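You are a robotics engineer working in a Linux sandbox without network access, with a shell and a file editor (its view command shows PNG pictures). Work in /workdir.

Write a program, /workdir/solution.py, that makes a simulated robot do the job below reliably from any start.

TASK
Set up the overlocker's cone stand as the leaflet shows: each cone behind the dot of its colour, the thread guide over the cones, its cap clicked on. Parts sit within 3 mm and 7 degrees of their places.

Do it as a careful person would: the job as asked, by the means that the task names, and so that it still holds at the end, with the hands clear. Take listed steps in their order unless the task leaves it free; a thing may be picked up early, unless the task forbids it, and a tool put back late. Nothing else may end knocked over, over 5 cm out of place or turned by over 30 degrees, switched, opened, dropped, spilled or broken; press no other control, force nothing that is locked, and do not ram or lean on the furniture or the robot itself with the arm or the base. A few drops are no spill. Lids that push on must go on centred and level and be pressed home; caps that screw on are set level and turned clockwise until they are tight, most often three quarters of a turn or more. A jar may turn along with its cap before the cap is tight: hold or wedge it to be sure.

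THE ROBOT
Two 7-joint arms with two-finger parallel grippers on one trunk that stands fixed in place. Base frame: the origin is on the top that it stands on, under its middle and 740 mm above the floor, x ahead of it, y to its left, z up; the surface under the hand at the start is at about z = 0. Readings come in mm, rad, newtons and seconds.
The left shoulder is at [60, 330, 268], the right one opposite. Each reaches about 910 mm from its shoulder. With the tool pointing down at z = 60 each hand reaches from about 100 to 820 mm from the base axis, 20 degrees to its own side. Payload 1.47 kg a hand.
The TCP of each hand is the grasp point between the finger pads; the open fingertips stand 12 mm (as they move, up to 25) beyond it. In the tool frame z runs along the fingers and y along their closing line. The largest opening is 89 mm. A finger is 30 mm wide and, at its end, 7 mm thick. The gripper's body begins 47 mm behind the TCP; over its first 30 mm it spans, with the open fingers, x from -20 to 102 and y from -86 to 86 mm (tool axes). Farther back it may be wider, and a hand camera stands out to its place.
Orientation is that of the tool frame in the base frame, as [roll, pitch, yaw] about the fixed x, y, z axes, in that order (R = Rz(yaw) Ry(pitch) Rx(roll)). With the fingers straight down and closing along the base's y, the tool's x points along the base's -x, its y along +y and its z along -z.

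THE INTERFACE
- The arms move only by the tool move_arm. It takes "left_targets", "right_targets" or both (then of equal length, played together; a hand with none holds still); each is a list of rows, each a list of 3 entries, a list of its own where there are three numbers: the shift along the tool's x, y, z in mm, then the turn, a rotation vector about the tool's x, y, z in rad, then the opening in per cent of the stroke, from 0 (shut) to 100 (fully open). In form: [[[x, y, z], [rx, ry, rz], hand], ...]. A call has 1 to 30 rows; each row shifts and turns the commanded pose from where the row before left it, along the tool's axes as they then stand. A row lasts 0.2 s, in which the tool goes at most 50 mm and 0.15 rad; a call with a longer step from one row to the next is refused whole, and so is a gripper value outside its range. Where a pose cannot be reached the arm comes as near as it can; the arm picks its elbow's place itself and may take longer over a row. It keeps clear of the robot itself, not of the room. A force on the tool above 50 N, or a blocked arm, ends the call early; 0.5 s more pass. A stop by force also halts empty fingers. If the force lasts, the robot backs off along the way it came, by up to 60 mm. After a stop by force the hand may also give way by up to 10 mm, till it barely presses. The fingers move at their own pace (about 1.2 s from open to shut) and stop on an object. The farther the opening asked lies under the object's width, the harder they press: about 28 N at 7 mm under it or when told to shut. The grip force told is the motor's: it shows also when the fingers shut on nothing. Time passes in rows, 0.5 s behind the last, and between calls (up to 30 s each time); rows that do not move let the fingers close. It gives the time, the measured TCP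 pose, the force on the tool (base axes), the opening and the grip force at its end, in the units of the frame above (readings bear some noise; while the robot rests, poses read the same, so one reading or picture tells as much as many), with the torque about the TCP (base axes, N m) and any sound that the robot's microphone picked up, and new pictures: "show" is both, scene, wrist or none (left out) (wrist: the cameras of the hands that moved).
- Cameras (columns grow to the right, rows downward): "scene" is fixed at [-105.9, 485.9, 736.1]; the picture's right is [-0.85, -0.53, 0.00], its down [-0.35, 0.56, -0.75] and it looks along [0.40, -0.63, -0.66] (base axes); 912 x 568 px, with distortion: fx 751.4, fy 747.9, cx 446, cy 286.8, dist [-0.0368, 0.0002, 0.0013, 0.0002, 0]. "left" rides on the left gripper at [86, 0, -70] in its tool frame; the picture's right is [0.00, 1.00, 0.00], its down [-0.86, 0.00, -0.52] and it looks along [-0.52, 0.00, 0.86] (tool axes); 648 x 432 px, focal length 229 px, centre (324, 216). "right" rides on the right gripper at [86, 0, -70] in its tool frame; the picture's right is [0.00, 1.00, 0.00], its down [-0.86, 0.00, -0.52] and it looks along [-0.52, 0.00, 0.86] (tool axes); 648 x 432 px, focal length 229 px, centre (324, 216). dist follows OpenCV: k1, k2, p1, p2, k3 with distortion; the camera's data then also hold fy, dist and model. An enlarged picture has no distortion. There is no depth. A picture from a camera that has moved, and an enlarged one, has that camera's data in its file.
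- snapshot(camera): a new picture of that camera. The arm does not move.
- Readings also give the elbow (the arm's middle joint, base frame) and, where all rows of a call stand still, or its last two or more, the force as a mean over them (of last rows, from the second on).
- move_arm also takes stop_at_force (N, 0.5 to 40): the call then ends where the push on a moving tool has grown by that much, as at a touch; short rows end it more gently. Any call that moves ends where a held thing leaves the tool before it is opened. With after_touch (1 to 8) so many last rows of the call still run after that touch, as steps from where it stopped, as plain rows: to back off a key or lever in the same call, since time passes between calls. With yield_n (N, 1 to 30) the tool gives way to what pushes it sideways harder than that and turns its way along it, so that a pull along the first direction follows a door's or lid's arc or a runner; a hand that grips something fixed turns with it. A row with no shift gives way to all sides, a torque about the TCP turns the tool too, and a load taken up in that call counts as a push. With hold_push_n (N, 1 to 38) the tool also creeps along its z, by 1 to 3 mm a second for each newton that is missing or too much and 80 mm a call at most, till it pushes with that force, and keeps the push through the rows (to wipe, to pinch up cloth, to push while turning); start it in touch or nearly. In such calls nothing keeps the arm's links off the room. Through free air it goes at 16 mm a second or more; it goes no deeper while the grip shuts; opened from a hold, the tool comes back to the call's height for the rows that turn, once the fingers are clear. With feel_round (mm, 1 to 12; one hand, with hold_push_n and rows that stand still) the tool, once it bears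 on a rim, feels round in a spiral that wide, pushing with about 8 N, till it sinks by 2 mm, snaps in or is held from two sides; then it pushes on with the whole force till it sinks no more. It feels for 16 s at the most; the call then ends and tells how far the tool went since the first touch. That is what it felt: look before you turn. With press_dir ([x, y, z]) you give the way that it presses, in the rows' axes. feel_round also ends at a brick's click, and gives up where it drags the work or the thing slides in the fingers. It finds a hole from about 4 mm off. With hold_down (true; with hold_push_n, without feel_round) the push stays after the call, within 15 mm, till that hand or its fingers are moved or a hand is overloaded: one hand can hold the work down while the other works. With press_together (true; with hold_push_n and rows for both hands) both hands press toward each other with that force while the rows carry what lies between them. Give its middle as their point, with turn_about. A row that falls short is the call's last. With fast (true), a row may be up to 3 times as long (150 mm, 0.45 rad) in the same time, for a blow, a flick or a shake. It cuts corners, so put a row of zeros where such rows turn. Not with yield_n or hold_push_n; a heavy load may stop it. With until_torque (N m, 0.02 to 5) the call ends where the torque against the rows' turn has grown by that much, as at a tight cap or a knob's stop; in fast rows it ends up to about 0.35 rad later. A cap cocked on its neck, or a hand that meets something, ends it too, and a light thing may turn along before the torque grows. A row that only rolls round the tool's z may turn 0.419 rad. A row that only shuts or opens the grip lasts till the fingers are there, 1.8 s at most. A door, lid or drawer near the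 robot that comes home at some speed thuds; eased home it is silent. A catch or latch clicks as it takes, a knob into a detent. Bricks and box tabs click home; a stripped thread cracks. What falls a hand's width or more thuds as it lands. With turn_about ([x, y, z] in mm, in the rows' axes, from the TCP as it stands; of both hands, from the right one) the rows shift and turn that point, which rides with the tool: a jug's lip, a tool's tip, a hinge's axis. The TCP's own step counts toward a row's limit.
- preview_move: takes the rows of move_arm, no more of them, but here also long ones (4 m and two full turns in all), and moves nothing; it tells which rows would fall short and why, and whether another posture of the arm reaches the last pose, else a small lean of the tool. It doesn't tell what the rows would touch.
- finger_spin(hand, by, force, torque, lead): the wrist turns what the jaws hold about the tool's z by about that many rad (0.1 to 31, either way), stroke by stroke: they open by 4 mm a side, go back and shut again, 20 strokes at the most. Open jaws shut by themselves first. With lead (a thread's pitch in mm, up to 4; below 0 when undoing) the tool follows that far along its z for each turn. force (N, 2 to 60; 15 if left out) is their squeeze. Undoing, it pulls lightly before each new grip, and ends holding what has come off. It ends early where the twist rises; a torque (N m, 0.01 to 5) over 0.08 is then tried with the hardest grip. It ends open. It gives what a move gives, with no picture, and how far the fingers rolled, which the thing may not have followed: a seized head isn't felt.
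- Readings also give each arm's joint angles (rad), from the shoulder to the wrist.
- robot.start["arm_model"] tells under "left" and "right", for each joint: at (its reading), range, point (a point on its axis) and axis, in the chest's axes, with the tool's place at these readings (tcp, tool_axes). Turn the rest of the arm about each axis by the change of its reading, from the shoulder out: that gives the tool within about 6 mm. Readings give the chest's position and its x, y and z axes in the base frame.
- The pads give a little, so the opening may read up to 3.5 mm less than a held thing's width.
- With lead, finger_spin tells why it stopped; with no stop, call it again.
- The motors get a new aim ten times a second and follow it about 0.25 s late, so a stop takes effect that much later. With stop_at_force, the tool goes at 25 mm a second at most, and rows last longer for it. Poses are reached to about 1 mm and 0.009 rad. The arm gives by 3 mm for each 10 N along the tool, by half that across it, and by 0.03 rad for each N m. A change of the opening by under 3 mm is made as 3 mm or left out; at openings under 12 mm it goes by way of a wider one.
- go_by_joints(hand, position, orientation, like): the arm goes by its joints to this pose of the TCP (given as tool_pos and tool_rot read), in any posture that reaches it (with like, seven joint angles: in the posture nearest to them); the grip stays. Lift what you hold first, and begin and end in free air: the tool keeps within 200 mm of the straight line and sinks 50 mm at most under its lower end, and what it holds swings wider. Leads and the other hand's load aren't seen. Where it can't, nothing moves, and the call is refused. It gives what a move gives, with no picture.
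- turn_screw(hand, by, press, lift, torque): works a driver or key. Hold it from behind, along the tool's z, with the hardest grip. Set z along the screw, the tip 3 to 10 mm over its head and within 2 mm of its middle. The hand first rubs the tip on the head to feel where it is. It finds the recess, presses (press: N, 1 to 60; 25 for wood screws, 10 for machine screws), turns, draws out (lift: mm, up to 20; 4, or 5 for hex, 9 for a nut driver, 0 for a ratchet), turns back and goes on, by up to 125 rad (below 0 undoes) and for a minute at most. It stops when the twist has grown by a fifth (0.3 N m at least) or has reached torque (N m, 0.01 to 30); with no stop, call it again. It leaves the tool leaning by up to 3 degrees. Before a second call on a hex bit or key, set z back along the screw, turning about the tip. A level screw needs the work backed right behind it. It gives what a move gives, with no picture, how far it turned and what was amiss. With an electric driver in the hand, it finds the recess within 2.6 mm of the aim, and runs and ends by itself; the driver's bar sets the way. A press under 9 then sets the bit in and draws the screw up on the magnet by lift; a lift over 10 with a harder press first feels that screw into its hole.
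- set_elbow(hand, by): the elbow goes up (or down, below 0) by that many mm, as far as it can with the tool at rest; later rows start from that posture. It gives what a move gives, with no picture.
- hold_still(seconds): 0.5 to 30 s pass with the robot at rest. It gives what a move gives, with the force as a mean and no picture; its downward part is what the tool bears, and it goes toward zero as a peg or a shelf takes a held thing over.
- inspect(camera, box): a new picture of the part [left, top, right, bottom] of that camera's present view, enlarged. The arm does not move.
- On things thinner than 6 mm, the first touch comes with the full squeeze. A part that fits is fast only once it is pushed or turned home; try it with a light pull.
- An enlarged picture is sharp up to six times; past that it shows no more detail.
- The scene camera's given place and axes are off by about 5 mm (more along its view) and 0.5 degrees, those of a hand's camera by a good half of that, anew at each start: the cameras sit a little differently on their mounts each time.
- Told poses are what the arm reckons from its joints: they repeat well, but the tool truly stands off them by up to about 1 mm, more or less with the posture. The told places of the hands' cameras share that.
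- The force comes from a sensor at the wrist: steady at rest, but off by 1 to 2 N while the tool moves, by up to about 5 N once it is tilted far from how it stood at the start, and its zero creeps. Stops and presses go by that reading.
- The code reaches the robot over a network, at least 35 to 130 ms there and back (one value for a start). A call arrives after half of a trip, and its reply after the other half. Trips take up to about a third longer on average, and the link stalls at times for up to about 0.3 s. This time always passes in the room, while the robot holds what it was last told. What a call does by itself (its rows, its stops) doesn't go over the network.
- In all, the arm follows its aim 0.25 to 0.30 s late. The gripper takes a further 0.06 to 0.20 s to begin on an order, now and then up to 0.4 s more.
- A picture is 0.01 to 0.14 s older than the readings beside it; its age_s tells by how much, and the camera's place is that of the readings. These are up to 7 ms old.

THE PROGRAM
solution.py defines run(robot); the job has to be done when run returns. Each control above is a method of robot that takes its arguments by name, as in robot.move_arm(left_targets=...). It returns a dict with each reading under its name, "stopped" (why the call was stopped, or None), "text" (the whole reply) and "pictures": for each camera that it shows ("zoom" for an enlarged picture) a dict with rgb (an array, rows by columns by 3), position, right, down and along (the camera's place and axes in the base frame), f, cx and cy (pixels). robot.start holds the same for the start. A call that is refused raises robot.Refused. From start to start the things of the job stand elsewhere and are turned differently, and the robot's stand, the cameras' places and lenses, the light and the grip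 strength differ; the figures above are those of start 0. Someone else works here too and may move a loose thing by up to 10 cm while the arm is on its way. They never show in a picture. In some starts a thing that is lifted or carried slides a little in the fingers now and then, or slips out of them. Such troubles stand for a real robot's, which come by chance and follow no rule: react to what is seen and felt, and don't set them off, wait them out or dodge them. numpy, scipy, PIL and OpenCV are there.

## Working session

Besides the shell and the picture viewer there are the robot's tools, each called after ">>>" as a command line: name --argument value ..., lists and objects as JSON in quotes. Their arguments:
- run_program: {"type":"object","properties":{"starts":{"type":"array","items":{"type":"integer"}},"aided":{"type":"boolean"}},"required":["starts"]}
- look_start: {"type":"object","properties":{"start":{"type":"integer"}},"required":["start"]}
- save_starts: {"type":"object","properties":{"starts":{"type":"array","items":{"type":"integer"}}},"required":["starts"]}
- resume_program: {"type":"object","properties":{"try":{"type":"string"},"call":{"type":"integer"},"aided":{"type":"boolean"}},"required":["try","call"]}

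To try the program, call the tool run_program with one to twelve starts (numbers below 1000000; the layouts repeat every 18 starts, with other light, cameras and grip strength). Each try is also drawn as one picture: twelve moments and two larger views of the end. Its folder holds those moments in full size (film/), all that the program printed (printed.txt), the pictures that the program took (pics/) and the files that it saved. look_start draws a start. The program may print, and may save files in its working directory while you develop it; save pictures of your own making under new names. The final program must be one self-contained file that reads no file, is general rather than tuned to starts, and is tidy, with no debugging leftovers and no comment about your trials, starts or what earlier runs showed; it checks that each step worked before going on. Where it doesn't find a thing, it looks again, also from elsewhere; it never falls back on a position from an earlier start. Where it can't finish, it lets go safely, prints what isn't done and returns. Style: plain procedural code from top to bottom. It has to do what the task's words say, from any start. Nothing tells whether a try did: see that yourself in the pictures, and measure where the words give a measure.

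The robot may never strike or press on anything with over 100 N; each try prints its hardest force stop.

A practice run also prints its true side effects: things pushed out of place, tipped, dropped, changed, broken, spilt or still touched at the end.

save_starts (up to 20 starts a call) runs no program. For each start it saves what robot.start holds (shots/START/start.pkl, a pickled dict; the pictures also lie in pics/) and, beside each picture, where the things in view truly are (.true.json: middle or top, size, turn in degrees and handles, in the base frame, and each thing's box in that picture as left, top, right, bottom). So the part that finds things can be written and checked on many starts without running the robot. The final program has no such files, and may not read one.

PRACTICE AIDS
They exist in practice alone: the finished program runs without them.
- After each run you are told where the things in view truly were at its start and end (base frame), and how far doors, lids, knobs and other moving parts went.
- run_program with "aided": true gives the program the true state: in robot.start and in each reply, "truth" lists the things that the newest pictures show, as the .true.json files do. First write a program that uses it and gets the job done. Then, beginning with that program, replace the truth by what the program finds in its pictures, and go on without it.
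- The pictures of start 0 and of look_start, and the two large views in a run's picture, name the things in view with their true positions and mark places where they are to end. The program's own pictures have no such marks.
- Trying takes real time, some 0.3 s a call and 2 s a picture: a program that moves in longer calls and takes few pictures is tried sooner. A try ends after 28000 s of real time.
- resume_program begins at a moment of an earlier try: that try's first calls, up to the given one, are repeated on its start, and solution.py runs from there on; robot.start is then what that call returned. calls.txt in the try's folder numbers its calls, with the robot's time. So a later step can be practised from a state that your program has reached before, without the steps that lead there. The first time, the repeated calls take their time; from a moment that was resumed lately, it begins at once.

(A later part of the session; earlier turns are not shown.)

```bash
cd /workdir && cat src/c2_find.py src/c3_look.py
```

```text
# ---------------------------------------------------------------- finding things by their colour

CELL = 3.0                                  # the table is searched in squares of this size

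# The lowest and the highest redness, blueness and brightness of each tint, against white.
TINTS = {
    'white': ((-0.13, -0.07, -0.65), (0.07, 0.18, 9)),
    'steel': ((-0.14, -0.07, -1.4), (0.1, 0.25, 9)),
    'dark': ((-0.14, -0.11, -9), (0.14, 0.3, -0.55)),
    'olive': ((-0.45, -0.26, -9), (-0.15, 0, -0.1)),
    'table': ((0.01, -0.35, -9), (0.2, -0.06, 9)),
    'wood': ((0.12, -0.55, -9), (0.33, -0.18, 9)),
    'orange': ((0.33, -9, -9), (0.8, -0.55, 9)),
    'red': ((0.85, -0.3, -9), (9, 9, 9)),
    'blue': ((-0.7, 0.45, -9), (0.2, 9, 9)),
    'green': ((-9, -9, -9), (-0.6, 0, 9)),
    'yellow': ((0, -9, -9), (0.31, -0.8, 9)),
}
TINT_OF = {'mat': 'olive', 'plate': 'white', 'rack': 'wood', 'block': 'wood', 'pin': 'steel', 'felt': 'dark',
           'holder': 'orange', 'thick mast': 'steel', 'thin mast': 'steel', 'guide': 'white', 'cap': 'dark'}

# By how much a thing may be tipped over when it is at rest.
RESTS = {'pin': [1.571], 'holder': [0, 1.692, np.pi], 'cone': [0, 1.669], 'thick mast': [1.556],
         'thin mast': [1.524], 'cap': [0, 1.571, np.pi]}
TILTS = list(disc(0.35, 0)[::8])


def log_colours(rgb):
    """Redness, blueness and brightness, such that a change of light only adds a constant."""
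    red, green, blue = np.moveaxis(np.log(rgb + np.float32(4)), -1, 0)
    return np.stack([red - green, blue - green, green], axis=-1)


def white_in(views):
    """What white looks like in one camera: the colour of the lightest patches that are not burnt out."""
    pixels = np.vstack([view.rgb[:len(view.rgb) // 2].reshape(-1, 3) for view in views])
    pixels = pixels[pixels.max(axis=1) < 250]
    lightness = pixels.min(axis=1)
    return np.median(log_colours(pixels[lightness >= np.percentile(lightness, 97)]), axis=0)


def tinted(job, view, tint):
    """1 where the picture has this tint. Steel also has to stand out from what it lies on."""
    if tint not in view.tints:
        colours = log_colours(cv2.GaussianBlur(view.rgb, (0, 0), 0.7))
        mask = cv2.inRange(colours - job.whites[view.hand], *np.array(TINTS[tint], float)) > 0
        if tint == 'steel':
            background = log_colours(cv2.medianBlur(view.rgb, 1 + 2 * int(view.f / 12)))
            mask &= np.linalg.norm((colours - background) * [1, 1, 0.8], axis=2) > 0.1
        view.tints[tint] = mask.astype(np.float32)
    return view.tints[tint]


def ground(job, points):
    """The height of the table, or of the mat or the plate, under these points."""
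    heights = np.zeros(points.shape[:-1])
    for item in job.built:
        if item.kind in ('mat', 'plate'):
            (low, high), _ = SHAPES[item.kind][0]
            level = moved(inverse(item.pose), points)[..., :2]
            inside = ((level > low[2, :2]) & (level < low[0, :2])).all(axis=-1)
            heights[inside] = np.maximum(heights[inside], item.pose[2, 3] + high[0, 2])
    return heights


def ground_grid(job, low, high):
    """Points all over the ground between two corners."""
    x, y = np.meshgrid(np.arange(low[0], high[0], CELL), np.arange(low[1], high[1], CELL))
    grid = np.dstack([x, y, np.zeros_like(x)])
    grid[..., 2] = ground(job, grid)
    return grid


def votes(job, views, grid, tint, heights, known=()):
    """For each point of the grid, the share of the pictures that show the tint at all these heights over it."""
    total, weight = np.zeros((2, *grid.shape[:2]), np.float32)
    for view in views:
        clear = view.clear.copy()
        for item in known:
            for rings, _ in SHAPES[item.kind]:
                blot(clear, project(view, moved(item.pose, np.vstack(rings)))[0])
        spots = [project(view, grid + [0, 0, height]) for height in heights]
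        seen = np.min([sample(clear, pixels) for pixels, _ in spots], axis=0) * spots[0][1] ** 2
        total += seen * np.min([sample(tinted(job, view, tint), pixels) for pixels, _ in spots], axis=0)
        weight += seen
    return total / (weight + 0.02)


def is_open_table(job, point):
    return (cv2.pointPolygonTest(job.table, point[:2], False) > 0
            and np.linalg.norm(job.clutter[:, :2] - point[:2], axis=1).min(initial=99) > 15)


def resting(kind, tip):
    """The pose of a thing that rests tipped over by this angle, with its main body over the origin."""
    pose = turn(y=tip) @ shift(*-np.vstack(SHAPES[kind][0][0]).mean(axis=0))
    return shift(z=-moved(pose, CORNERS[kind])[:, 2].min()) @ pose


def is_round(kind, pose):
    """Whether a thing in this pose looks the same however it is turned about the vertical."""
    return len(SHAPES[kind][0][0][0]) > 4 and bool(abs(pose[2, 2]) > 0.8)


def hunches(job, views, grid, kind, tint, tip, count):
    """The poses in which a thing's footprint best covers patches of its tint on the table."""
    rest = resting(kind, tip)
    bodies = [moved(rest, np.vstack(rings)) for rings, _ in SHAPES[kind]]
    size, height = np.linalg.norm(np.vstack(bodies)[:, :2], axis=1).max(), bodies[0][:, 2].max()
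    known = [item for item in job.things + job.built if item.kind in HANDLING or item.kind == 'rack']
    shares = votes(job, views, grid, tint, [0.2 * height, 0.85 * height] if height > 30 else [0.8 * height], known)
    half = int(size / CELL) + 5
    yaws, flips = ([0], [0]) if is_round(kind, rest) else (np.arange(0, np.pi, min(0.26, 8 / size)), [0, np.pi])
    best, best_yaw = np.zeros((2, *shares.shape), np.float32)
    for yaw in yaws:
        free = np.ones((2 * half + 1, 2 * half + 1), np.float32)
        for body in bodies:
            blot(free, moved(turn(z=yaw), body)[:, :2] / CELL + half)
        footprint, margin = 1 - free, free - cv2.erode(free, np.ones((7, 7)))
        kernel = footprint / footprint.sum() - margin / margin.sum()
        score = cv2.filter2D(shares, -1, kernel, borderType=cv2.BORDER_CONSTANT)
        best_yaw[score > best], best = yaw, np.maximum(best, score)
    peaks = np.argwhere((best == cv2.dilate(best, np.ones((11, 11)))) & (best > 0.12))
    peaks = [tuple(peak) for peak in peaks if is_open_table(job, grid[tuple(peak)])]
    return [shift(*grid[peak]) @ turn(z=best_yaw[peak] + flip) @ rest
            for peak in sorted(peaks, key=lambda peak: -best[peak])[:count] for flip in flips]


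def homes(job, kind):
    """The holes that a pin or a mast can stand in."""
    if kind == 'pin':
        return [item.pose @ shift(0, y) for item in job.built if item.kind == 'rack' for y in RACK]
    if 'mast' in kind:
        return [item.pose for item in job.built if item.kind == 'block']
    return []


def beside(job, item):
    """Everything that is known but this thing, and but the mat, which hides nothing."""
    return [other for other in job.things + job.built if other is not item and other.kind != 'mat']


def inner_points(item):
    corners = moved(item.pose, np.vstack([along_edges(ring, 20)[::1 + len(ring) // 10]
                                          for ring in SHAPES[item.kind][0][0]]))
    return np.vstack([middle(item) + share * (corners - middle(item)) for share in (0.5, 0.8)])


def best_views(job, views, item):
    """The few pictures that show a thing largest."""
    points = inner_points(item)
    merits = [in_sight(view, points, beside(job, item)).mean() * project(view, middle(item))[1] for view in views]
    return [views[index] for index in np.argsort(merits)[::-1][:4] if merits[index] > 0.3 * max(merits)]


def fill(job, views, item):
    """How much of a thing shows its tint, 0 to 1; 1 where the pictures show too little of it to tell."""
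    points = inner_points(item)
    shown = [sample(tinted(job, view, item.colour or TINT_OF[item.kind]), project(view, points)[0][None])[0]
             [in_sight(view, points, beside(job, item))] for view in views]
    shown = np.concatenate(shown + [[]])
    return shown.mean() if len(shown) > 0.6 * len(points) else 1.0


def settle(job, views, item, span):
    """Fits a thing at the height and the lean that it is thought to have."""
    spin = 0.1 * (not is_round(item.kind, item.pose))
    item.score = fit(views, item, beside(job, item), shift(*middle(item)), (3, 3, 0.4, 0.008, 0.008, spin), (span, span, 0))


def unsettle(job, views, item, tilts):
    """Tries whether a thing rests on something instead, starting from each tilt; it takes a clearly better fit."""
    spin = 0.1 * (not is_round(item.kind, item.pose))
    centre, start, to_beat = shift(*middle(item)), item.pose, item.score + 0.03
    for tilt in tilts:
        trial = thing(item.kind, centre @ turn(*tilt) @ inverse(centre) @ start)
        score = fit(views, trial, beside(job, item), centre, (3, 3, 4, 0.15, 0.15, spin), (10, 10, 14 * (len(views) > 1)))
        if score > to_beat:
            item.pose, item.score, to_beat = trial.pose, score, score


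def overlap(item, other):
    return np.linalg.norm(middle(item) - middle(other)) < (25 if item.kind == other.kind else 10)


def find(job, views, grid, kind, colour=None, wanted=1, places=()):
    """Up to `wanted` things of one kind that the pictures show and that are not known yet.

    They are looked for at the given places, and, until enough are found, all over the grid.
    """
    known = [item for item in job.things + job.built if item.kind in HANDLING]
    found = []
    for anywhere in (False, True):
        poses = places if not anywhere else [
            pose for tip in RESTS.get(kind, [0])
            for pose in hunches(job, views, grid, kind, colour or TINT_OF[kind], tip, wanted + 2)]
        trials = [thing(kind, pose, colour) for pose in poses]
        shown = [(item, best_views(job, views, item)) for item in trials]
        for item, near in shown:
            settle(job, near, item, 12)
        for item, near in shown if anywhere and kind in HANDLING else []:
            if not any(other.score > 0.52 and overlap(item, other) for other in trials):
                unsettle(job, near, item, [(0, 0, 0)] + TILTS * is_round(kind, item.pose))
        for item, near in shown:
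            item.score *= 0.7 ** sum(overlap(item, other) and item.pose[:3, 2] @ other.pose[:3, 2] > 0.85
                                     for other in job.refuted)
            item.score *= 1 if TINT_OF.get(kind) == 'steel' else np.sqrt(fill(job, near, item))
        for item in sorted(trials, key=lambda item: -item.score):
            if item.score > (0.3 if kind in HANDLING else 0.12) and not any(overlap(item, other) for other in known + found):
                found.append(item)
        if len(found) >= wanted:
            break
    return found[:wanted]


# ---------------------------------------------------------------- looking

REACH = (-150, -1000), (800, 1000)          # the corners of the area that is searched
OVERVIEW = {'right': (-1.25, -0.35, 0.55), 'left': (-0.75, 0.15)}       # bearings to look from
PARTS = ([('cone', colour, 1) for colour in COLOURS]
         + [(kind, None, count) for kind, count in (('holder', 4), ('guide', 1), ('felt', 4), ('thick mast', 1),
                                                    ('thin mast', 1), ('pin', 4), ('cap', 1))])


def look(job, hand):
    return view_of(job, hand, job.robot.snapshot(camera=hand))


def look_thoroughly(job, hand):
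    """A picture, and enlargements of the part of it that lies ahead of the fingers."""
    boxes = [[30, 20, 354, 236], [294, 20, 618, 236]]
    return [look(job, hand)] + [view_of(job, hand, job.robot.inspect(camera=hand, box=box)) for box in boxes]


def look_closely(job, hand, points, margin):
    """An enlarged picture of these points, with a margin in mm around them."""
    wide = job.lenses[hand]
    wide.camera = tool_pose(job, hand) @ wide.on_tool @ job.mounts[hand]
    pixels, scale = project(wide, points)
    low, high = (pixels - margin * scale[:, None]).min(axis=0), (pixels + margin * scale[:, None]).max(axis=0)
    frame = np.array(wide.rgb.shape[1::-1])
    half = frame / 2 * np.clip(((high - low) / frame).max(), 1 / 6, 1)
    centre = np.clip((low + high) / 2, half, frame - half)
    box = [int(edge) for edge in (*(centre - half), *(centre + half))]
    return view_of(job, hand, job.robot.inspect(camera=hand, box=box))


def head(item):
    """Points on as much of a part as a close look takes in."""
    points = SKINS[item.kind]
    top = [0, 0, HANDLING[item.kind].height]
    reach = {'guide': 62, 'thick mast': 70, 'thin mast': 70}.get(item.kind, 999) if lean(item.pose) < 0.5 else 999
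    return moved(item.pose, points[np.linalg.norm(points - top, axis=1) < reach])


def overview(job, variant):
    """Pictures of the whole table from high up; each variant takes them from other places."""
    views = []
    for hand, angles in OVERVIEW.items():
        for angle in angles:
            twist = np.pi + (0, 1.3, -1.3)[variant % 3]
            pose = around(hand, angle + 0.2 * (variant % 2), 380, max(340, job.tallest + 90), twist)
            job.opening[hand] = STROKE
            travel(job, hand, pose, False)
            set_fingers(job, hand, STROKE)
            views += look_thoroughly(job, hand) if variant else [look(job, hand)]
    return views


def round_the_plate(job, hand):
    """Pictures of the plate from two heights and from all sides."""
    spot = min((job.plate.pose @ shift(0, y) for y in (-76, -38, 0, 38, 76)), key=lambda pose: abs(radius(hand, pose) - 400))
    views = []
    for z, twist in ((240, 0.6), (190, 0.6), (190, 2.2), (240, np.pi), (190, -2.2), (190, -0.6), (240, -1.5)):
        pose = around(hand, bearing(hand, spot), radius(hand, spot), spot[2, 3] + z, twist)
        if posture(hand, pose, False):
            travel(job, hand, pose, False)
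            views.append(look(job, hand))
    line(job, hand, shift(z=60) @ job.aim[hand])
    return views


def table_in(job, views):
    """The outline of the table top."""
    grid = ground_grid(job, *REACH)
    wood = votes(job, views, grid, 'table', [0]) + votes(job, views, grid, 'olive', [0]) > 0.6
    _, patches, sizes, _ = cv2.connectedComponentsWithStats(cv2.erode(wood.astype(np.uint8), np.ones((7, 7))))
    top = grid[patches == 1 + sizes[1:, cv2.CC_STAT_AREA].argmax()]
    return cv2.boxPoints(cv2.minAreaRect(top[:, :2].astype(np.float32)))


def leaflet_in(job, views):
    """Points on the leaflet: the paper that leans away behind the mat."""
    grid = ground_grid(job, *REACH)
    paper = cv2.blur(votes(job, views, grid, 'white', [15]), (5, 5)) > 0.5
    points = grid[::4, ::4][cv2.morphologyEx(paper.astype(np.uint8), cv2.MORPH_CLOSE, np.ones((15, 15)))[::4, ::4] > 0]
    x, y, _ = moved(inverse(job.plate.pose), points).T
    behind = (x > 230) & (np.abs(y) < 330)
    points[:, 2] = np.clip(2 * (x - x[behind].min(initial=300)) + 20, 0, 250)
    return points[behind & (x < 420)]


def dots_in(job, views):
    """The colours of the plate's dots, in the order of the pins."""
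    hues = {'red': (1, 0.17), 'blue': (-0.3, 0.9), 'green': (-0.9, -0.4), 'yellow': (0.17, -1)}
    seen = []
    for y in SLOTS:
        points = moved(job.plate.pose, disc(3, PLATE, DOT, y)[::5])
        seen.append(sum((sample(log_colours(view.rgb) - job.whites[view.hand], project(view, points)[0][None])
                         [0, in_sight(view, points, []), :2]).sum(axis=0) for view in views))
    return max(permutations(COLOURS), key=lambda order: sum(unit(hue) @ hues[name] for hue, name in zip(seen, order)))


def take_note(job, views, low, high):
    """Brings the list of loose parts up to date with these pictures, between two corners of the table."""
    job.things = [item for item in job.things if TINT_OF.get(item.kind) == 'steel' or fill(job, views, item) > 0.4]
    grid = ground_grid(job, low, high)
    for kind, colour, count in PARTS:
        wanted = count - sum((item.kind, item.colour) == (kind, colour) for item in job.things + job.built)
        if wanted > 0:
            places = homes(job, kind) + [job.seat] * (job.wanted == (kind, colour))
            job.things += find(job, views, grid, kind, colour, wanted, places)
    take_stock(job)


def get_bearings(job):
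    """Finds the fixed things, calibrates both hand cameras on the plate, and finds the parts."""
    for hand in SHOULDERS:
        job.lenses[hand] = view_of(job, hand, job.robot.start)
        job.lenses[hand].on_tool = inverse(tool_pose(job, hand)) @ job.lenses[hand].camera
    views = []
    for variant in range(3):
        views += overview(job, variant)
        job.whites = {hand: white_in([view for view in views if view.hand == hand]) for hand in SHOULDERS}
        job.built, job.table = [], table_in(job, views)
        for kind in ('mat', 'plate'):
            job.built += find(job, [view for view in views if view.hand == 'right'], ground_grid(job, *REACH), kind)
        if len(job.built) == 2:
            break
    else:
        raise Mishap('the mat and the base plate are not to be seen')
    job.mat, job.plate = job.built
    for hand in ('left', 'right'):
        views += round_the_plate(job, hand)
        calibrate(job, hand, [view for view in views if view.hand == hand])
    settle(job, best_views(job, views, job.mat), job.mat, 15)
    job.clutter, job.dots = leaflet_in(job, views), dots_in(job, views)
    for kind, count in (('rack', 1), ('block', 2)):
        job.built += find(job, views, ground_grid(job, *REACH), kind, wanted=count)
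    take_note(job, views, *REACH)


def survey(job, variant):
    take_note(job, overview(job, variant), *REACH)


def look_around(job, hand):
    """Searches the table under the hand from three sides."""
    spot, views = job.aim[hand], []
    set_fingers(job, hand, STROKE)
    for twist in (sideways(job, hand), np.pi, -sideways(job, hand)):
        pose = around(hand, bearing(hand, spot), np.clip(radius(hand, spot), 300, 520), max(260, job.tallest + 80), twist)
        travel(job, hand, pose, False)
        views += look_thoroughly(job, hand)
    take_note(job, views, spot[:2, 3] - 400, spot[:2, 3] + 400)


def look_again(job, hand, item):
    """Checks from above that the things around a part are as they were. Returns whether the part is."""
    take_note(job, [look(job, hand)], middle(item)[:2] - 200, middle(item)[:2] + 200)
    return any(other is item for other in job.things)


def measure_loose(job, hand, item):
    """Measures a loose part from close by. Returns whether it is there; if not, it is forgotten."""
    forget(job, item)
    expected = thing(item.kind, item.pose)
    views = [look_closely(job, hand, head(item), 18)]
    settle(job, views, item, 15)
    unsettle(job, views, item, [(0, 0, 0)] + TILTS * bool(item.score < 0.55 and is_round(item.kind, item.pose)))
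    if item.kind in STANDS_ALONE:
        item.score *= np.sqrt(fill(job, views, item))
        if item.score < 0.55 or item.kind == 'cap':
            grid = ground_grid(job, middle(item)[:2] - 90, middle(item)[:2] + 90)
            for other in find(job, views, grid, item.kind, item.colour):
                if other.score > item.score + 0.03:
                    item.pose, item.score = other.pose, other.score
    if item.score > 0.4:
        job.things.append(item)
    else:
        job.refuted.append(expected)
    take_stock(job)
    return item.score > 0.4


def measure_grip(job, plan):
    """Measures how the held part lies in the fingers, where it may have slid or swung."""
    tool, kind = tool_pose(job, plan.hand), plan.item.kind
    held, pads = thing(kind, tool @ inverse(plan.grip)), tool @ shift(z=15)
    start = held.pose
    views = [look_closely(job, plan.hand, head(held) if kind == 'guide' else moved(start, SKINS[kind]), 14)]
    in_line = plan.grip[2, 2] < -0.98
    held.score = fit(views, held, [], pads, (1, 0.3, 4, 0.004, 0.025, 0.004) if in_line else (3, 0.3, 3, 0.01, 0.08, 0.01),
                     (1.2 if in_line else 6, 0, 12))
    for angle in (0, 0.2, -0.2, 0.45, -0.45) if held.score < 0.55 else ():
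        trial = thing(kind, change_in(pads, (0, 0, 0, 0, angle, 0)) @ start)
        trial.score = fit(views, trial, [], pads, (3, 0.3, 3, 0.01, 0.1, 0.01), (18, 0, 14)) - 0.06
        held = max(held, trial, key=lambda option: option.score)
    if held.score > 0.33:
        plan.grip = inverse(held.pose) @ tool


def measure_seat(job, plan, slot):
    """Measures what the held part is to go on, as its hand sees it from where it is."""
    hand, kind = plan.hand, plan.item.kind
    held = thing(kind, tool_pose(job, hand) @ inverse(plan.grip))
    seat = seat_of(job, kind, slot)
    mouth = moved(seat, disc(18, HANDLING[kind].depth))
    base = job.fitted.get((RESTS_ON[kind], slot))
    if RESTS_ON[kind] in ('plate', 'pin'):
        dot = moved(job.plate.pose, disc(4, PLATE, DOT, SLOTS[slot]))
        views = [look_closely(job, hand, mouth if kind == 'thick mast' else np.vstack([mouth, dot]), 12)]
        before = job.plate.pose
        fit(views, job.plate, beside(job, job.plate) + [held], seat, (2, 2, 0.1, 0, 0, 0.002), (5, 5, 0))
        for item in job.fitted.values():
            item.pose = job.plate.pose @ inverse(before) @ item.pose
        play, span = 0.2, None
    else:
        views = [look_closely(job, hand, np.vstack([mouth, mouth - [0, 0, 35]]), 14)]
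        play, span = 1.5, (7, 7, 0)
    if base:
        base.score = fit(views, base, beside(job, base) + [held], base.pose @ shift(z=10),
                         (play, play, 0.1, 0.015, 0.015, 0.01), span)


def sits(job, hand, placed):
    """Whether a part that was let go shows in its place; its pose is then the measured one."""
    seat = middle(placed)
    play = 12 if placed.kind == 'guide' else 3
    views = [look_closely(job, hand, head(placed), 10 + play)]
    placed.score = fit(views, placed, beside(job, placed), placed.pose, (play / 4, play / 4, 0.2, 0.015, 0.015, 0.01),
                       (play, play, 0))
    return placed.score > 0.38 and np.linalg.norm(middle(placed) - seat) < play + 1
```

```bash
cd /workdir && cat src/d_plan.py src/e_job.py
```

```text
# ---------------------------------------------------------------- choosing how to take and place a part

COLUMN = np.vstack([disc(1, z) for z in range(0, 331, 30)])


def take_stock(job):
    """Gathers the points that the hands keep clear of."""
    job.skins = [(item, moved(item.pose, SKINS[item.kind])) for item in job.things + job.built if item.kind != 'mat']
    job.tallest = max([points[:, 2].max() for _, points in job.skins] + [150.0])


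def obstacles(job, hand, pose, without):
    """The points of everything near a pose, and those of the two arms' bases."""
    points = np.vstack([points for item, points in job.skins if item is not without] + [job.clutter])
    bases = np.vstack([COLUMN * [size, size, 1] + [*SHOULDERS[arm][:2], 0]
                       for arm in SHOULDERS for size in [62 if arm == hand else 125]])
    return [group[np.linalg.norm(group[:, :2] - pose[:2, 3], axis=1) < 300] for group in (points, bases)]


def hand_clearances(tool, opening, tip, points):
    """The gaps between the points and the hand's pieces, each taken with all that lies behind it."""
    half = opening / 2
    # lowest x, highest x, half width in y, front z
    pieces = np.array([[-15, 15, half + 8, tip], [-15, 15, half + 15, tip - 8], [-18, 18, half + 28, -15],
                       [-18, 18, half + 44, -35], [-37, 102, 50, -47], [-56, 102, 55, -82]]).T[:, :, None]
    x, y, z = moved(inverse(tool), points).T
    outside = np.maximum([np.maximum(pieces[0] - x, x - pieces[1]), np.abs(y) - pieces[2], z - pieces[3]], 0)
    return np.linalg.norm(outside, axis=0).min(axis=1, initial=100)


def grips(item, askew):
    """Poses of the tool in a part's frame. The hand is in line with the part, or askew about the closing line."""
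    handling, upright = HANDLING[item.kind], lean(item.pose) < 0.9
    over = shift(z=handling.height) @ turn(x=np.pi)
    frames = [over] if lean(item.pose) > 2.3 else [np.eye(4)] + [turn(z=np.pi)] * (handling.sides == 1)
    if upright:
        pitches = (0,) if not askew else (0.3, 0.55, 0.8) if item.kind in STANDS_ALONE else ()
    else:
        pitches = (0.55, 0.8, 1.05, 1.3, 1.57, 1.85, 2.1) if askew else ()
    for pitch in pitches:
        # The fingertips reach past the part's axis, but their corners stay off the ground both
        # while it lies and while it stands.
        beyond = 9 if upright else min(9, handling.girth / 2 - 1.2 - 15 * abs(np.cos(pitch)))
        height = max(2, handling.tips - 2 * pitch if upright else handling.waist) + 15 * np.sin(pitch)
        for sign in (1, -1) if pitch else (0,):
            for frame in frames:
                yield (frame @ shift(-sign * beyond, 0, height) @ turn(y=sign * pitch) @ DOWN
                       @ shift(z=-fingertips(handling.width)))


def hang_of(grip):
    return max(25.0, np.linalg.norm(grip[:3, 3]))


def is_off_the_ground(job, tool, opening, tip):
    corners = moved(tool, np.vstack([oblong(30, 14, tip), oblong(30, opening + 15, tip - 0.5),
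                                     oblong(143, 100, -45, 32.5), oblong(162, 110, -80, 23)]))
    return (corners[:, 2] > ground(job, corners) - 0.5).all()


def stances(job, hand, kind, pose, grip, without=None):
    """The best way in each of the arm's two postures to hold a part that is at this pose."""
    handling = HANDLING[kind]
    points, bases = obstacles(job, hand, pose, without)
    off_axis = np.linalg.norm(moved(inverse(pose), points)[:, :2], axis=1) > handling.width / 2 + 6
    around_it = np.vstack([points[off_axis | (lean(pose) > 0.9)], bases])
    tall = points[points[:, 2] > 60]
    tip = fingertips(handling.width)
    # A round part that lies is taken with the closing line about level.
    first = np.arctan2(pose[2, 1], pose[2, 0]) if not handling.sides and abs(pose[2, 2]) < 0.8 else 0
    best = {}
    for spin in first + np.linspace(0, 2 * np.pi, handling.sides or 36, endpoint=False):
        tool = pose @ turn(z=spin) @ grip
        if tool[2, 2] > -0.4 or abs(tool[2, 1]) > 0.55:
            continue
        arms = [(flipped, arm, high) for flipped in (False, True) if (arm := posture(hand, tool, flipped))
                and (high := posture(hand, raised(job, tool, hang_of(grip)), flipped))]
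        for opening in (handling.wide, handling.narrow) if arms else ():
            gaps = hand_clearances(tool, opening, tip, around_it)
            if gaps.min() > (4 if opening == handling.wide else 1) and is_off_the_ground(job, tool, opening, tip):
                break
        else:
            continue
        for flipped, arm, high in arms:
            joints = arm.wrist - np.outer([0, 70, 140], arm.forearm)
            room = np.r_[gaps, np.linalg.norm(tall[:, None] - joints, axis=2).min(initial=arm.wrist[2]) - 55]
            roll = arm.angles[6]
            cost = (np.sum(12 / room) + 6 * (opening == handling.narrow) + flipped
                    + (max(0, high.span - 560) / 20) ** 2 + (max(0, 200 - arm.span) / 12) ** 2
                    + (3 * max(0, abs(roll) - 2.2)) ** 2 + 0.2 * abs(roll - job.now[hand + '_joint angles'][6])
                    + 20 * (np.pi - lean(tool)) ** 2 + 40 * abs(tool[2, 1]) * (lean(pose) > 0.9))
            cost += 50 * sum((hand, flipped) == arm_barred and apart(tool, barred) < 25
                             and np.abs(tool - barred)[:3, :3].max() < 0.4 for arm_barred, barred in job.barred)
            if room.min() > 1 and (flipped not in best or cost < best[flipped].cost):
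                best[flipped] = SimpleNamespace(cost=cost, tool=tool, spin=spin, flipped=flipped, opening=opening)
    return best


def stands_up(kind, grip):
    """Whether a part can be stood on the mat in this grip."""
    return kind in STANDS_ALONE and grip[2, 2] < -0.45


def stopover(job, plan, seat):
    """A clear place on the mat to set a part down, from where it can go on; None if there is none."""
    kind = plan.item.kind
    rests = [np.eye(4)] if stands_up(kind, plan.grip) else [
        turn(z=yaw) @ resting(kind, tip) for tip in RESTS.get(kind, []) if 1 < tip < 2 for yaw in np.arange(8) * np.pi / 4]
    length, width, top = CORNERS['mat'].max(axis=0) - [38, 38, 0]
    spots = moved(job.mat.pose, [[x, y, top] for x in np.linspace(-length, length, 7) for y in np.linspace(-width, width, 25)])
    taken = KDTree(np.vstack([points[:, :2] for item, points in job.skins if item is not plan.item]))
    detour = sum(np.linalg.norm(spots[:, :2] - pose[:2, 3], axis=1) for pose in (plan.item.pose, seat))
    spots = spots[np.argsort(detour / 20 - np.minimum(taken.query(spots[:, :2])[0], 70))]
    options = []
    for pose in [shift(*spot) @ rest for spot in [*spots[:12], *spots[12::3]] for rest in rests]:
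        points = moved(pose, SKINS[kind][::3])
        if taken.query(points[:, :2])[0].min() < 12 or np.ptp(ground(job, points)) > 1:
            continue
        put = stances(job, plan.hand, kind, pose, plan.grip, plan.item).get(plan.take.flipped)
        onward = put and plan_part(job, [thing(kind, pose)], seat, plan.stops - 1)
        if onward:
            options.append((put.cost + onward.cost, pose))
        if len(options) == 4:
            break
    return min(options, key=lambda option: option[0], default=(0, None))[1]


def ways(job, items, seat, askew):
    """All ways to take one of these like things, each with the stance at the seat if it gets there."""
    plans, puts = [], {}
    for item in items:
        kind = item.kind
        for hand in SHOULDERS:
            for grip in grips(item, askew):
                for take in stances(job, hand, kind, item.pose, grip, item).values():
                    key = hand, grip.tobytes()
                    if key not in puts and not (askew and kind in STANDS_ALONE):
                        puts[key] = stances(job, hand, kind, seat @ shift(z=HANDLING[kind].short), grip, item)
                    put = puts.get(key, {}).get(take.flipped)
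                    stops = 0 if put else 1 if stands_up(kind, grip) or kind not in STANDS_ALONE else 2
                    cost = (take.cost + (put.cost if put else 70 * stops) + 6 * (job.at_work != {hand})
                            + 5 * (take.flipped != is_flipped(job, hand)))
                    if put or askew or kind in STANDS_ALONE:
                        plans.append(SimpleNamespace(cost=cost, item=item, hand=hand, grip=grip, take=take, put=put,
                                                     stops=stops))
    return plans


def plan_part(job, items, seat, stops=2):
    """The cheapest plan to bring one of these like things to the seat with at most so many stops, or None.

    The wrist cannot turn over with a load. A thing that cannot be taken in a way that reaches the
    seat gets a plan with no `put` but a `stop`: a better place, where it is set down first.
    """
    plans = ways(job, items, seat, False)
    if not any(plan.cost < 60 for plan in plans) and (stops or items and items[0].kind not in STANDS_ALONE):
        plans += ways(job, items, seat, True)
    for plan in sorted(plans, key=lambda plan: plan.cost):
        plan.stop = stopover(job, plan, seat) if 0 < plan.stops <= stops else None
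        if plan.put or plan.stop is not None:
            return plan
    return None


# ---------------------------------------------------------------- taking and placing a part

def is_holding(job, hand, kind):
    width = job.now[hand + '_grip_width']
    return job.now[hand + '_gripper_force'] > 1.5 and max(2.5, HANDLING[kind].width - 9) < width < HANDLING[kind].width + 7


def let_go(job, hand, opening):
    job.held = None
    set_fingers(job, hand, opening)


def take(job, plan):
    """Looks at the part again and again on the way to it, and lifts it, unless the looks call for another plan."""
    hand, item = plan.hand, plan.item
    handling = HANDLING[item.kind]
    job.trying = (hand, plan.take.flipped), plan.take.tool
    travel(job, hand, raised(job, plan.take.tool), plan.take.flipped)
    job.opening[hand] = handling.wide
    if not look_again(job, hand, item):
        return
    if not in_reach(job, hand, plan.take.tool):
        job.barred.append(job.trying)
        return
    standoff = fingertips(handling.width) - moved(inverse(plan.grip), CORNERS[item.kind])[:, 2].min()
    line(job, hand, shift(z=standoff + 50) @ plan.take.tool)
    if not measure_loose(job, hand, item):
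        raise Mishap('it is not where it was seen')
    fresh = stances(job, hand, item.kind, item.pose, plan.grip, item).get(plan.take.flipped)
    if not fresh or fresh.cost > plan.take.cost + 15 or np.abs(fresh.tool - plan.take.tool)[:3, :3].max() > 0.45:
        rise(job, hand)
        return
    plan.take, tool = fresh, fresh.tool
    line(job, hand, tool @ shift(z=-standoff - 12))
    if fresh.opening != handling.wide:
        set_fingers(job, hand, fresh.opening)
    # The fingers feel for the ground beside a thing that lies on it.
    lying = 0.9 < lean(item.pose) < 2.3
    line(job, hand, shift(z=-2 * lying) @ tool, step=3 if lying else 5, touch=4 if lying else 6)
    if tool_pose(job, hand)[2, 3] > tool[2, 3] + 3:
        raise Mishap('the fingers met something on the way down')
    set_fingers(job, hand, handling.squeeze if plan.put else max(0, handling.squeeze - 3))
    if not is_holding(job, hand, item.kind):
        raise Mishap('the fingers did not close on it')
    forget(job, item)
    job.held, job.tries = plan, 0
    if line(job, hand, job.aim[hand] @ shift(z=-28), step=5, touch=12):
        job.held = None
        raise Mishap('it does not come free')
    rise(job, hand, hang_of(plan.grip))


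def carry(job, plan, pose):
    """Brings the held part over a pose. Returns the stance there."""
    take_stock(job)
    put = stances(job, plan.hand, plan.item.kind, pose, plan.grip).get(plan.take.flipped)
    if put is None:
        raise Mishap('the hand has no room there')
    job.trying = (plan.hand, put.flipped), put.tool
    travel(job, plan.hand, raised(job, put.tool, hang_of(plan.grip)), put.flipped)
    return put


def set_down(job, plan, pose):
    """Lowers the held part till it rests at this pose, and lets it go."""
    hand = plan.hand
    put = carry(job, plan, pose)
    pose = pose @ turn(z=put.spin)
    line(job, hand, shift(z=50) @ pose @ plan.grip)
    measure_grip(job, plan)
    line(job, hand, shift(z=35) @ pose @ plan.grip)
    line(job, hand, shift(z=-3) @ pose @ plan.grip, step=3, touch=3)
    let_go(job, hand, put.opening)
    job.things.append(thing(plan.item.kind, pose, plan.item.colour))
    take_stock(job)
    rise(job, hand)


def ease_in(job, hand, kind, seat, grip):
    """Lowers the held part into its seat by feel. Returns whether it went all the way."""
    handling = HANDLING[kind]
    mouth, bottom = handling.depth, handling.short

    def height():
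        return (inverse(seat) @ tool_pose(job, hand) @ inverse(grip))[2, 3]

    def lower(to, step):
        way = seat[:3, 2] * (to - (inverse(seat) @ job.aim[hand] @ inverse(grip))[2, 3])
        return line(job, hand, shift(*way) @ job.aim[hand], step, touch=5)

    line(job, hand, seat @ shift(z=mouth + 7) @ grip)
    if lower(mouth - 5, 1.5) and height() > mouth - 4:
        press(job, hand, seat, 9, feel_round=4)
        if height() > mouth - 2.5:
            return False
    for _ in range(4):
        if height() < bottom + 10 or not lower(bottom + 6, 5):
            if not lower(bottom if bottom else -5, 2):
                return True
        if height() < bottom + 3:
            return True
        press(job, hand, seat, 10, seconds=0.8, yield_n=2)
    return height() < bottom + 3


def click_on(job, hand, seat):
    """Presses the cap till it snaps: in the fingers first, then harder with the shut fingertips."""
    press(job, hand, seat, 16, seconds=1.6)
    let_go(job, hand, HANDLING['cap'].wide)
    if 'snap' not in job.heard:
        top = seat @ shift(z=HANDLING['cap'].height + fingertips(0)) @ turn(z=heading(job.aim[hand]) - heading(seat)) @ DOWN
        line(job, hand, top @ shift(z=-40))
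        set_fingers(job, hand, 0)
        line(job, hand, top @ shift(z=-12))
        line(job, hand, top @ shift(z=3), step=1.5, touch=4)
        press(job, hand, seat, 34, seconds=2)


def count_in(job, placed, slot):
    forget(job, placed)
    job.built.append(placed)
    job.fitted[placed.kind, slot] = placed
    take_stock(job)


def put_in(job, plan, slot):
    """Carries the held part to its seat, fits it, lets go, and looks whether it sits there."""
    hand, kind = plan.hand, plan.item.kind
    handling = HANDLING[kind]
    put = carry(job, plan, job.seat @ shift(z=handling.short))
    spin = turn(z=put.spin)
    # The guide's arm would hide the mast from the camera, so that look is from one side.
    aside = 35 if kind == 'guide' else 0
    job.heard = ''
    for _ in range(2):
        line(job, hand, job.seat @ spin @ shift(0, aside, handling.depth + handling.gap) @ plan.grip)
        measure_grip(job, plan)
        measure_seat(job, plan, slot)
        job.seat = seat_of(job, kind, slot)
        if aside or plan.grip[2, 2] > -0.98:
            line(job, hand, job.seat @ spin @ shift(z=handling.depth + 25) @ plan.grip)
        if ease_in(job, hand, kind, job.seat @ spin, plan.grip):
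            break
        line(job, hand, shift(z=handling.depth + 10) @ job.aim[hand])
    else:
        raise Mishap('it does not go into its seat')
    if kind == 'cap':
        click_on(job, hand, job.seat)
    else:
        let_go(job, hand, put.opening)
    placed = thing(kind, job.seat, plan.item.colour)
    top = job.seat[2, 3] + max(handling.height, handling.depth)
    line(job, hand, shift(z=top + 65 - job.aim[hand][2, 3]) @ job.aim[hand])
    if not sits(job, hand, placed):
        raise Mishap('it does not sit in its place')
    count_in(job, placed, slot)
    rise(job, hand)


def recover(job):
    """Gets the hands clear after a mishap.

    A part that is still held is kept for another try or two and then put back; one that got away
    is looked for.
    """
    kind, plan = job.wanted[0], job.held
    job.aim = {hand: tool_pose(job, hand) for hand in SHOULDERS}
    if plan and not is_holding(job, plan.hand, kind):
        job.held = job.trying = None
    if job.trying:
        job.barred.append(job.trying)
        job.trying = None
    if job.held:
        job.tries += 1
        rise(job, plan.hand, hang_of(plan.grip))
        if job.tries >= 3:
            set_down(job, plan, plan.item.pose)
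        return
    for hand in job.at_work:
        let_go(job, hand, max(job.opening[hand], HANDLING[kind].narrow))
        rise(job, hand)
    look_around(job, min(job.at_work))


def advance(job, slot):
    """Takes the wanted part one stage nearer to its seat. Returns False if there is no way to."""
    items = [item for item in job.things if (item.kind, item.colour) == job.wanted]
    for item in items:
        if lean(item.pose) < 0.15 and np.linalg.norm(item.pose[:3, 3] - job.seat[:3, 3]) < (12 if item.kind == 'guide' else 4):
            count_in(job, item, slot)
            return True
    if not job.held:
        take_stock(job)
        fallen = [item for item in items if lean(item.pose) > 0.9 or item.pose[2, 3] > 25]
        plan = plan_part(job, fallen, job.seat) or plan_part(job, items, job.seat)
        if plan is None:
            return False
        take(job, plan)
    if job.held and job.held.put:
        put_in(job, job.held, slot)
    elif job.held:
        set_down(job, job.held, job.held.stop)
    return True


def fit_part(job, kind, slot):
    """Gets one part into its place, trying afresh after each mishap. Returns whether it is there."""
    job.wanted = kind, job.dots[slot] if kind == 'cone' else None
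    job.seat, job.barred, job.trying = seat_of(job, kind, slot), [], None
    surveys, troubled = 0, False
    for _ in range(24):
        try:
            if troubled:
                recover(job)
            troubled = False
            if not advance(job, slot):
                surveys += 1
                if surveys > 4:
                    break
                job.refuted = job.refuted * (surveys < 3)
                survey(job, surveys)
        except (Mishap, job.robot.Refused) as mishap:
            print(f'{kind} {slot + 1}: {mishap}')
            troubled = True
        if (kind, slot) in job.fitted:
            return True
    return False


def stand_clear(job):
    """Puts back what is still held and takes the hands out of the way."""
    for _ in range(3):
        try:
            job.aim = {hand: tool_pose(job, hand) for hand in SHOULDERS}
            if job.held:
                rise(job, job.held.hand, hang_of(job.held.grip))
                set_down(job, job.held, job.held.item.pose)
            for hand in job.at_work:
                set_fingers(job, hand, max(job.opening[hand], 30))
                rise(job, hand)
                park(job, hand)
            return
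        except (Mishap, job.robot.Refused) as mishap:
            print(f'standing clear: {mishap}')


STEPS = ([(kind, slot) for kind in ('pin', 'felt', 'holder', 'cone') for slot in range(4)]
         + [(kind, 0) for kind in ('thick mast', 'thin mast', 'guide', 'cap')])


def run(robot):
    job = SimpleNamespace(robot=robot, now=robot.start, heard='', at_work=set(SHOULDERS), held=None,
                          things=[], built=[], fitted={}, refuted=[], clutter=np.zeros((0, 3)), tallest=180.0,
                          wanted=None, seat=None, lenses={}, opening={hand: STROKE for hand in SHOULDERS},
                          mounts={hand: np.eye(4) for hand in SHOULDERS})
    job.aim = {hand: tool_pose(job, hand) for hand in SHOULDERS}
    to_do = list(STEPS)
    try:
        get_bearings(job)
        while to_do and fit_part(job, *to_do[0]):
            to_do.pop(0)
    except (Mishap, robot.Refused) as mishap:
        print(mishap)
    stand_clear(job)
    if to_do:
        print('Not done:', ', '.join(f'{kind} {slot + 1}' for kind, slot in to_do))
    elif 'snap' not in job.heard:
        print('The cap is on, but no click was heard.')
    else:
        print('The cone stand is set up.')
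```

```bash
cd /workdir && cat src/z_rec.py src/z_dev.py dev/rp.py; ls runs | tail -20
```

```text
# ---- dev recording
import pickle,time,copy
_REP=[]; _N=[0]; _T0=time.time()
def _pack(r):
    r=dict(r)
    if r.get('pictures'): r['pictures']={k:dict(p,rgb=cv2.imencode('.png',p['rgb'],[cv2.IMWRITE_PNG_COMPRESSION,1])[1]) for k,p in r['pictures'].items()}
    return r
def _state(job):
    s=SimpleNamespace(**{k:v for k,v in vars(job).items() if k not in('robot','skins','lenses','now')})
    s.now={k:v for k,v in job.now.items() if k!='pictures'}
    s.lenses={h:SimpleNamespace(f=v.f,centre=v.centre,on_tool=v.on_tool,rgb=np.zeros((432,648,0))) for h,v in job.lenses.items()}
    return s
def _d(it): return '%s%s(%.0f,%.0f,%.0f)%s s%.2f'%(it.kind,'/'+it.colour[0] if it.colour else '',*middle(it),' L%.2f'%lean(it.pose) if lean(it.pose)>.06 else '',it.score)
def _rv(T): return (Rotation.from_matrix(T[:3,:3]).as_rotvec()*100).round(1)
def _recorded(name):
    f=globals()[name]
    def g(job,*a):
        _N[0]+=1; n=_N[0]; before=pickle.dumps((_state(job),a)); _REP.clear(); old=list(job.things); t=time.process_time()
        g0=a[0].grip if name=='measure_grip' else None; s0=job.seat; p0=a[1].pose if name in('measure_loose','sits') else None
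        out=None
        try: out=f(job,*a); return out
        finally:
            pickle.dump(dict(name=name,before=before,replies=list(_REP),start=_pack(job.robot.start) if name=='get_bearings' else None),open('v%03d_%s.pkl'%(n,name),'wb'))
            if name=='measure_grip': d=inverse(g0)@a[0].grip; m='d %s r %s s%.2f'%(d[:3,3],_rv(d),_S[0])
            elif name=='measure_seat': d=inverse(s0)@seat_of(job,a[0].item.kind,a[1]); m='d %s r %s s%s'%(d[:3,3],_rv(d),['%.2f'%s for s in _S[::-1][:2]])
            elif p0 is not None: d=inverse(p0)@a[1].pose; m='%s d %s r %s %s'%(_d(a[1]),d[:3,3],_rv(d),out)
            else: m=' '.join(['-'+_d(i) for i in old if not any(i is j for j in job.things)]+['+'+_d(i) for i in job.things if not any(i is j for j in old)])
            if name=='get_bearings': m+=' BUILT '+' '.join(_d(i) for i in job.built)+' %s %s'%(getattr(job,'dots',''),{h:M[:3,3] for h,M in job.mounts.items()})
            print('  v%03d %s [%.0fs] %s'%(n,name,time.process_time()-t,m)); _S.clear()
    globals()[name]=g
_S=[]; _fit0=fit
def fit(*a,**k):
    s=_fit0(*a,**k); _S.append(s); return s
for _n in 'get_bearings survey look_around look_again measure_loose measure_grip measure_seat sits'.split(): _recorded(_n)


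# ---- dev wrapper
import builtins,traceback,time
_log=open('log.txt','w')
np.set_printoptions(precision=1,suppress=True,linewidth=200)
def print(*a): builtins.print(*a,file=_log,flush=True)
_KNOWN=('time','text','pictures','truth','arm_model','stopped','head pan, tilt')
class _Spy:
    def __init__(s,r): s.r=r; s.n=0; s.start=r.start; s.Refused=r.Refused
    def __getattr__(s,name):
        def f(**k):
            s.n+=1; h=k.get('hand') or k.get('camera') or ('left' if 'left_targets' in k else 'right')
            try: r=getattr(s.r,name)(**k)
            except s.r.Refused as e: _REP.append(None); print('#%d REFUSED'%s.n,name,str(e)[:200],np.array(k.get('position',0))); raise
            _REP.append(_pack(r))
            if name=='preview_move':
                if 'every row' not in r['text']: print('#%d preview'%s.n,r['text'][:250])
            elif name not in('snapshot','inspect'):
                ex={a:b for a,b in r.items() if not a.startswith(('left_','right_','chest','right joints','left joints','stopped in')) and a not in _KNOWN}
                opt={a:b for a,b in k.items() if a in('stop_at_force','hold_push_n','feel_round','yield_n')}
                print('   #%d %.0fs %s %s'%(s.n,r['time'],h[0],'J' if name=='go_by_joints' else 'm'),np.array(r[h+'_tool_pos']),'F',np.array(r[h+'_contact_force']),'w',r[h+'_grip_width'],r[h+'_gripper_force'],list(opt.values()) or '',np.array(r[h+'_joint angles']) if name=='go_by_joints' else '',(r['stopped'] or '')[:90].replace('the force on the tool changed by as much as was asked','touch'),ex or '')
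            return r
        return f
_run,_take,_fit,_carry=run,take,fit_part,carry
def take(job,plan):
    print(' take',_d(plan.item),plan.hand,'cost %.0f'%plan.cost,'flip',plan.take.flipped,'put' if plan.put else 'stop %s L%.1f'%(plan.stop[:3,3],lean(plan.stop)),'toollean %.2f pitch %.2f'%(np.pi-lean(plan.take.tool),np.arctan2(-plan.grip[0,2],-plan.grip[2,2])))
    return _take(job,plan)
_DROPS=set()
def carry(job,plan,pose):
    key=(plan.item.kind,sum(k==plan.item.kind for k,_ in job.fitted))
    if key in _DROPS and plan.put:
        _DROPS.discard(key); hand=plan.hand; goal=raised(job,plan.put.tool,hang_of(plan.grip))
        try: swing(job,hand,arc(hand,job.aim[hand],goal,plan.take.flipped,5)[_RNG.integers(0,4)],plan.take.flipped)
        except Mishap: pass
        job.held=None; job.opening[hand]=HANDLING[key[0]].wide
        line(job,hand,shift(*_RNG.normal(0,20,2))@job.aim[hand]@turn(0,*_RNG.normal(0,.12,2)),step=6); job.held=plan; print('INJECTED DROP',key,job.aim[hand][:3,3]); raise Mishap('it slipped out of the fingers')
    return _carry(job,plan,pose)
def fit_part(job,kind,slot):
    print('==',kind,slot,'real %.0f cpu %.0f'%(time.time()-_T0,time.process_time())); return _fit(job,kind,slot)
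def run(robot):
    global _RNG
    _RNG=np.random.default_rng(int(robot.start['pictures']['left']['rgb'].sum()))
    if INJECT: _DROPS.update(INJECT(_RNG))
    try: _run(_Spy(robot))
    except Exception: print('CRASH',traceback.format_exc())
INJECT=None
"""replay harness: job,args,views=replay('runs/021_start48',29)"""
import pickle,glob,os,sys,time,numpy as np,cv2
from types import SimpleNamespace as NS
np.set_printoptions(precision=1,suppress=True,linewidth=200)
for _f in 'a_parts b_motion c1_fit c2_find c3_look d_plan e_job'.split(): exec(compile(open(f'/workdir/src/{_f}.py').read(),_f,'exec'),globals())
class Ref(Exception): pass
def unpack(r):
    if r and r.get('pictures'): r=dict(r,pictures={k:dict(p,rgb=cv2.imdecode(p['rgb'],1)) for k,p in r['pictures'].items()})
    return r
class Fake:
    Refused=Ref
    def __init__(s,R,start): s.R=list(R); s.start=unpack(start)
    def __getattr__(s,name):
        def f(**k):
            r=s.R.pop(0)
            if r is None: raise Ref()
            return unpack(r)
        return f
VIEWS=[]; _vo=view_of
def view_of(*a): v=_vo(*a); VIEWS.append(v); return v
def path(d,n): return glob.glob(f'/workdir/runs/{d}/v{n:03d}_*.pkl')[0]
def restore(f):
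    r=pickle.load(open(f,'rb')); job,a=pickle.loads(r['before']); job.robot=Fake(r['replies'],r['start']); VIEWS.clear()
    if job.built: take_stock(job)
    return r['name'],job,a
def replay(d,n=None):
    name,job,a=restore(path(d,n) if n else d); out=globals()[name](job,*a); return job,a,list(VIEWS),out
def pictures(d,n=None):
    """state before the call and its views, without running it"""
    name,job,a=restore(path(d,n) if n else d); V=[]
    for r in job.robot.R:
        if r and r.get('pictures'):
            r=unpack(r); h=min(SHOULDERS,key=lambda h:np.linalg.norm(np.array(job.now[h+'_tool_pos'])-list(r['pictures'].values())[0]['position'])); V.append(_vo(job,h,r))
        elif r and 'left_tool_pos' in r: job.now=r
    return job,a,V
def draw(view,items,others=[],img=None,col=(0,255,255)):
    img=view.rgb[...,::-1].copy() if img is None else img
    for it in items:
        p,_=outline(view,it,[o for o in others if o is not it])
        for u in project(view,p)[0]: cv2.circle(img,tuple(int(round(x*16)) for x in u),14,col,-1,cv2.LINE_AA,4)
    return img
def sheet(ims,cols,scale=1,out='/workdir/tmp/m.png'):
    ims=[cv2.resize(im,(int(648*scale),int(432*scale)),interpolation=cv2.INTER_AREA) for im in ims]
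    while len(ims)%cols: ims.append(ims[0]*0)
    cv2.imwrite(out,np.vstack([np.hstack(ims[i:i+cols]) for i in range(0,len(ims),cols)]))
def label(im,s): cv2.putText(im,s,(5,26),0,0.9,(255,0,255),2); return im
def ds(it): return '%s%s(%.0f,%.0f,%.0f)%s s%.2f'%(it.kind,'/'+it.colour[0] if it.colour else '',*middle(it),' L%.2f'%lean(it.pose) if lean(it.pose)>.06 else '',it.score)
def rv(T): return (Rotation.from_matrix(T[:3,:3]).as_rotvec()*100).round(1)
017_start0
018_start18
018_start22
018_start23
018_start24
018_start25
018_start27
018_start29
018_start32
019_start29
020_start3
020_start38
020_start44
020_start47
021_start43
021_start48
021_start49
021_start51
021_start52
021_start53
```

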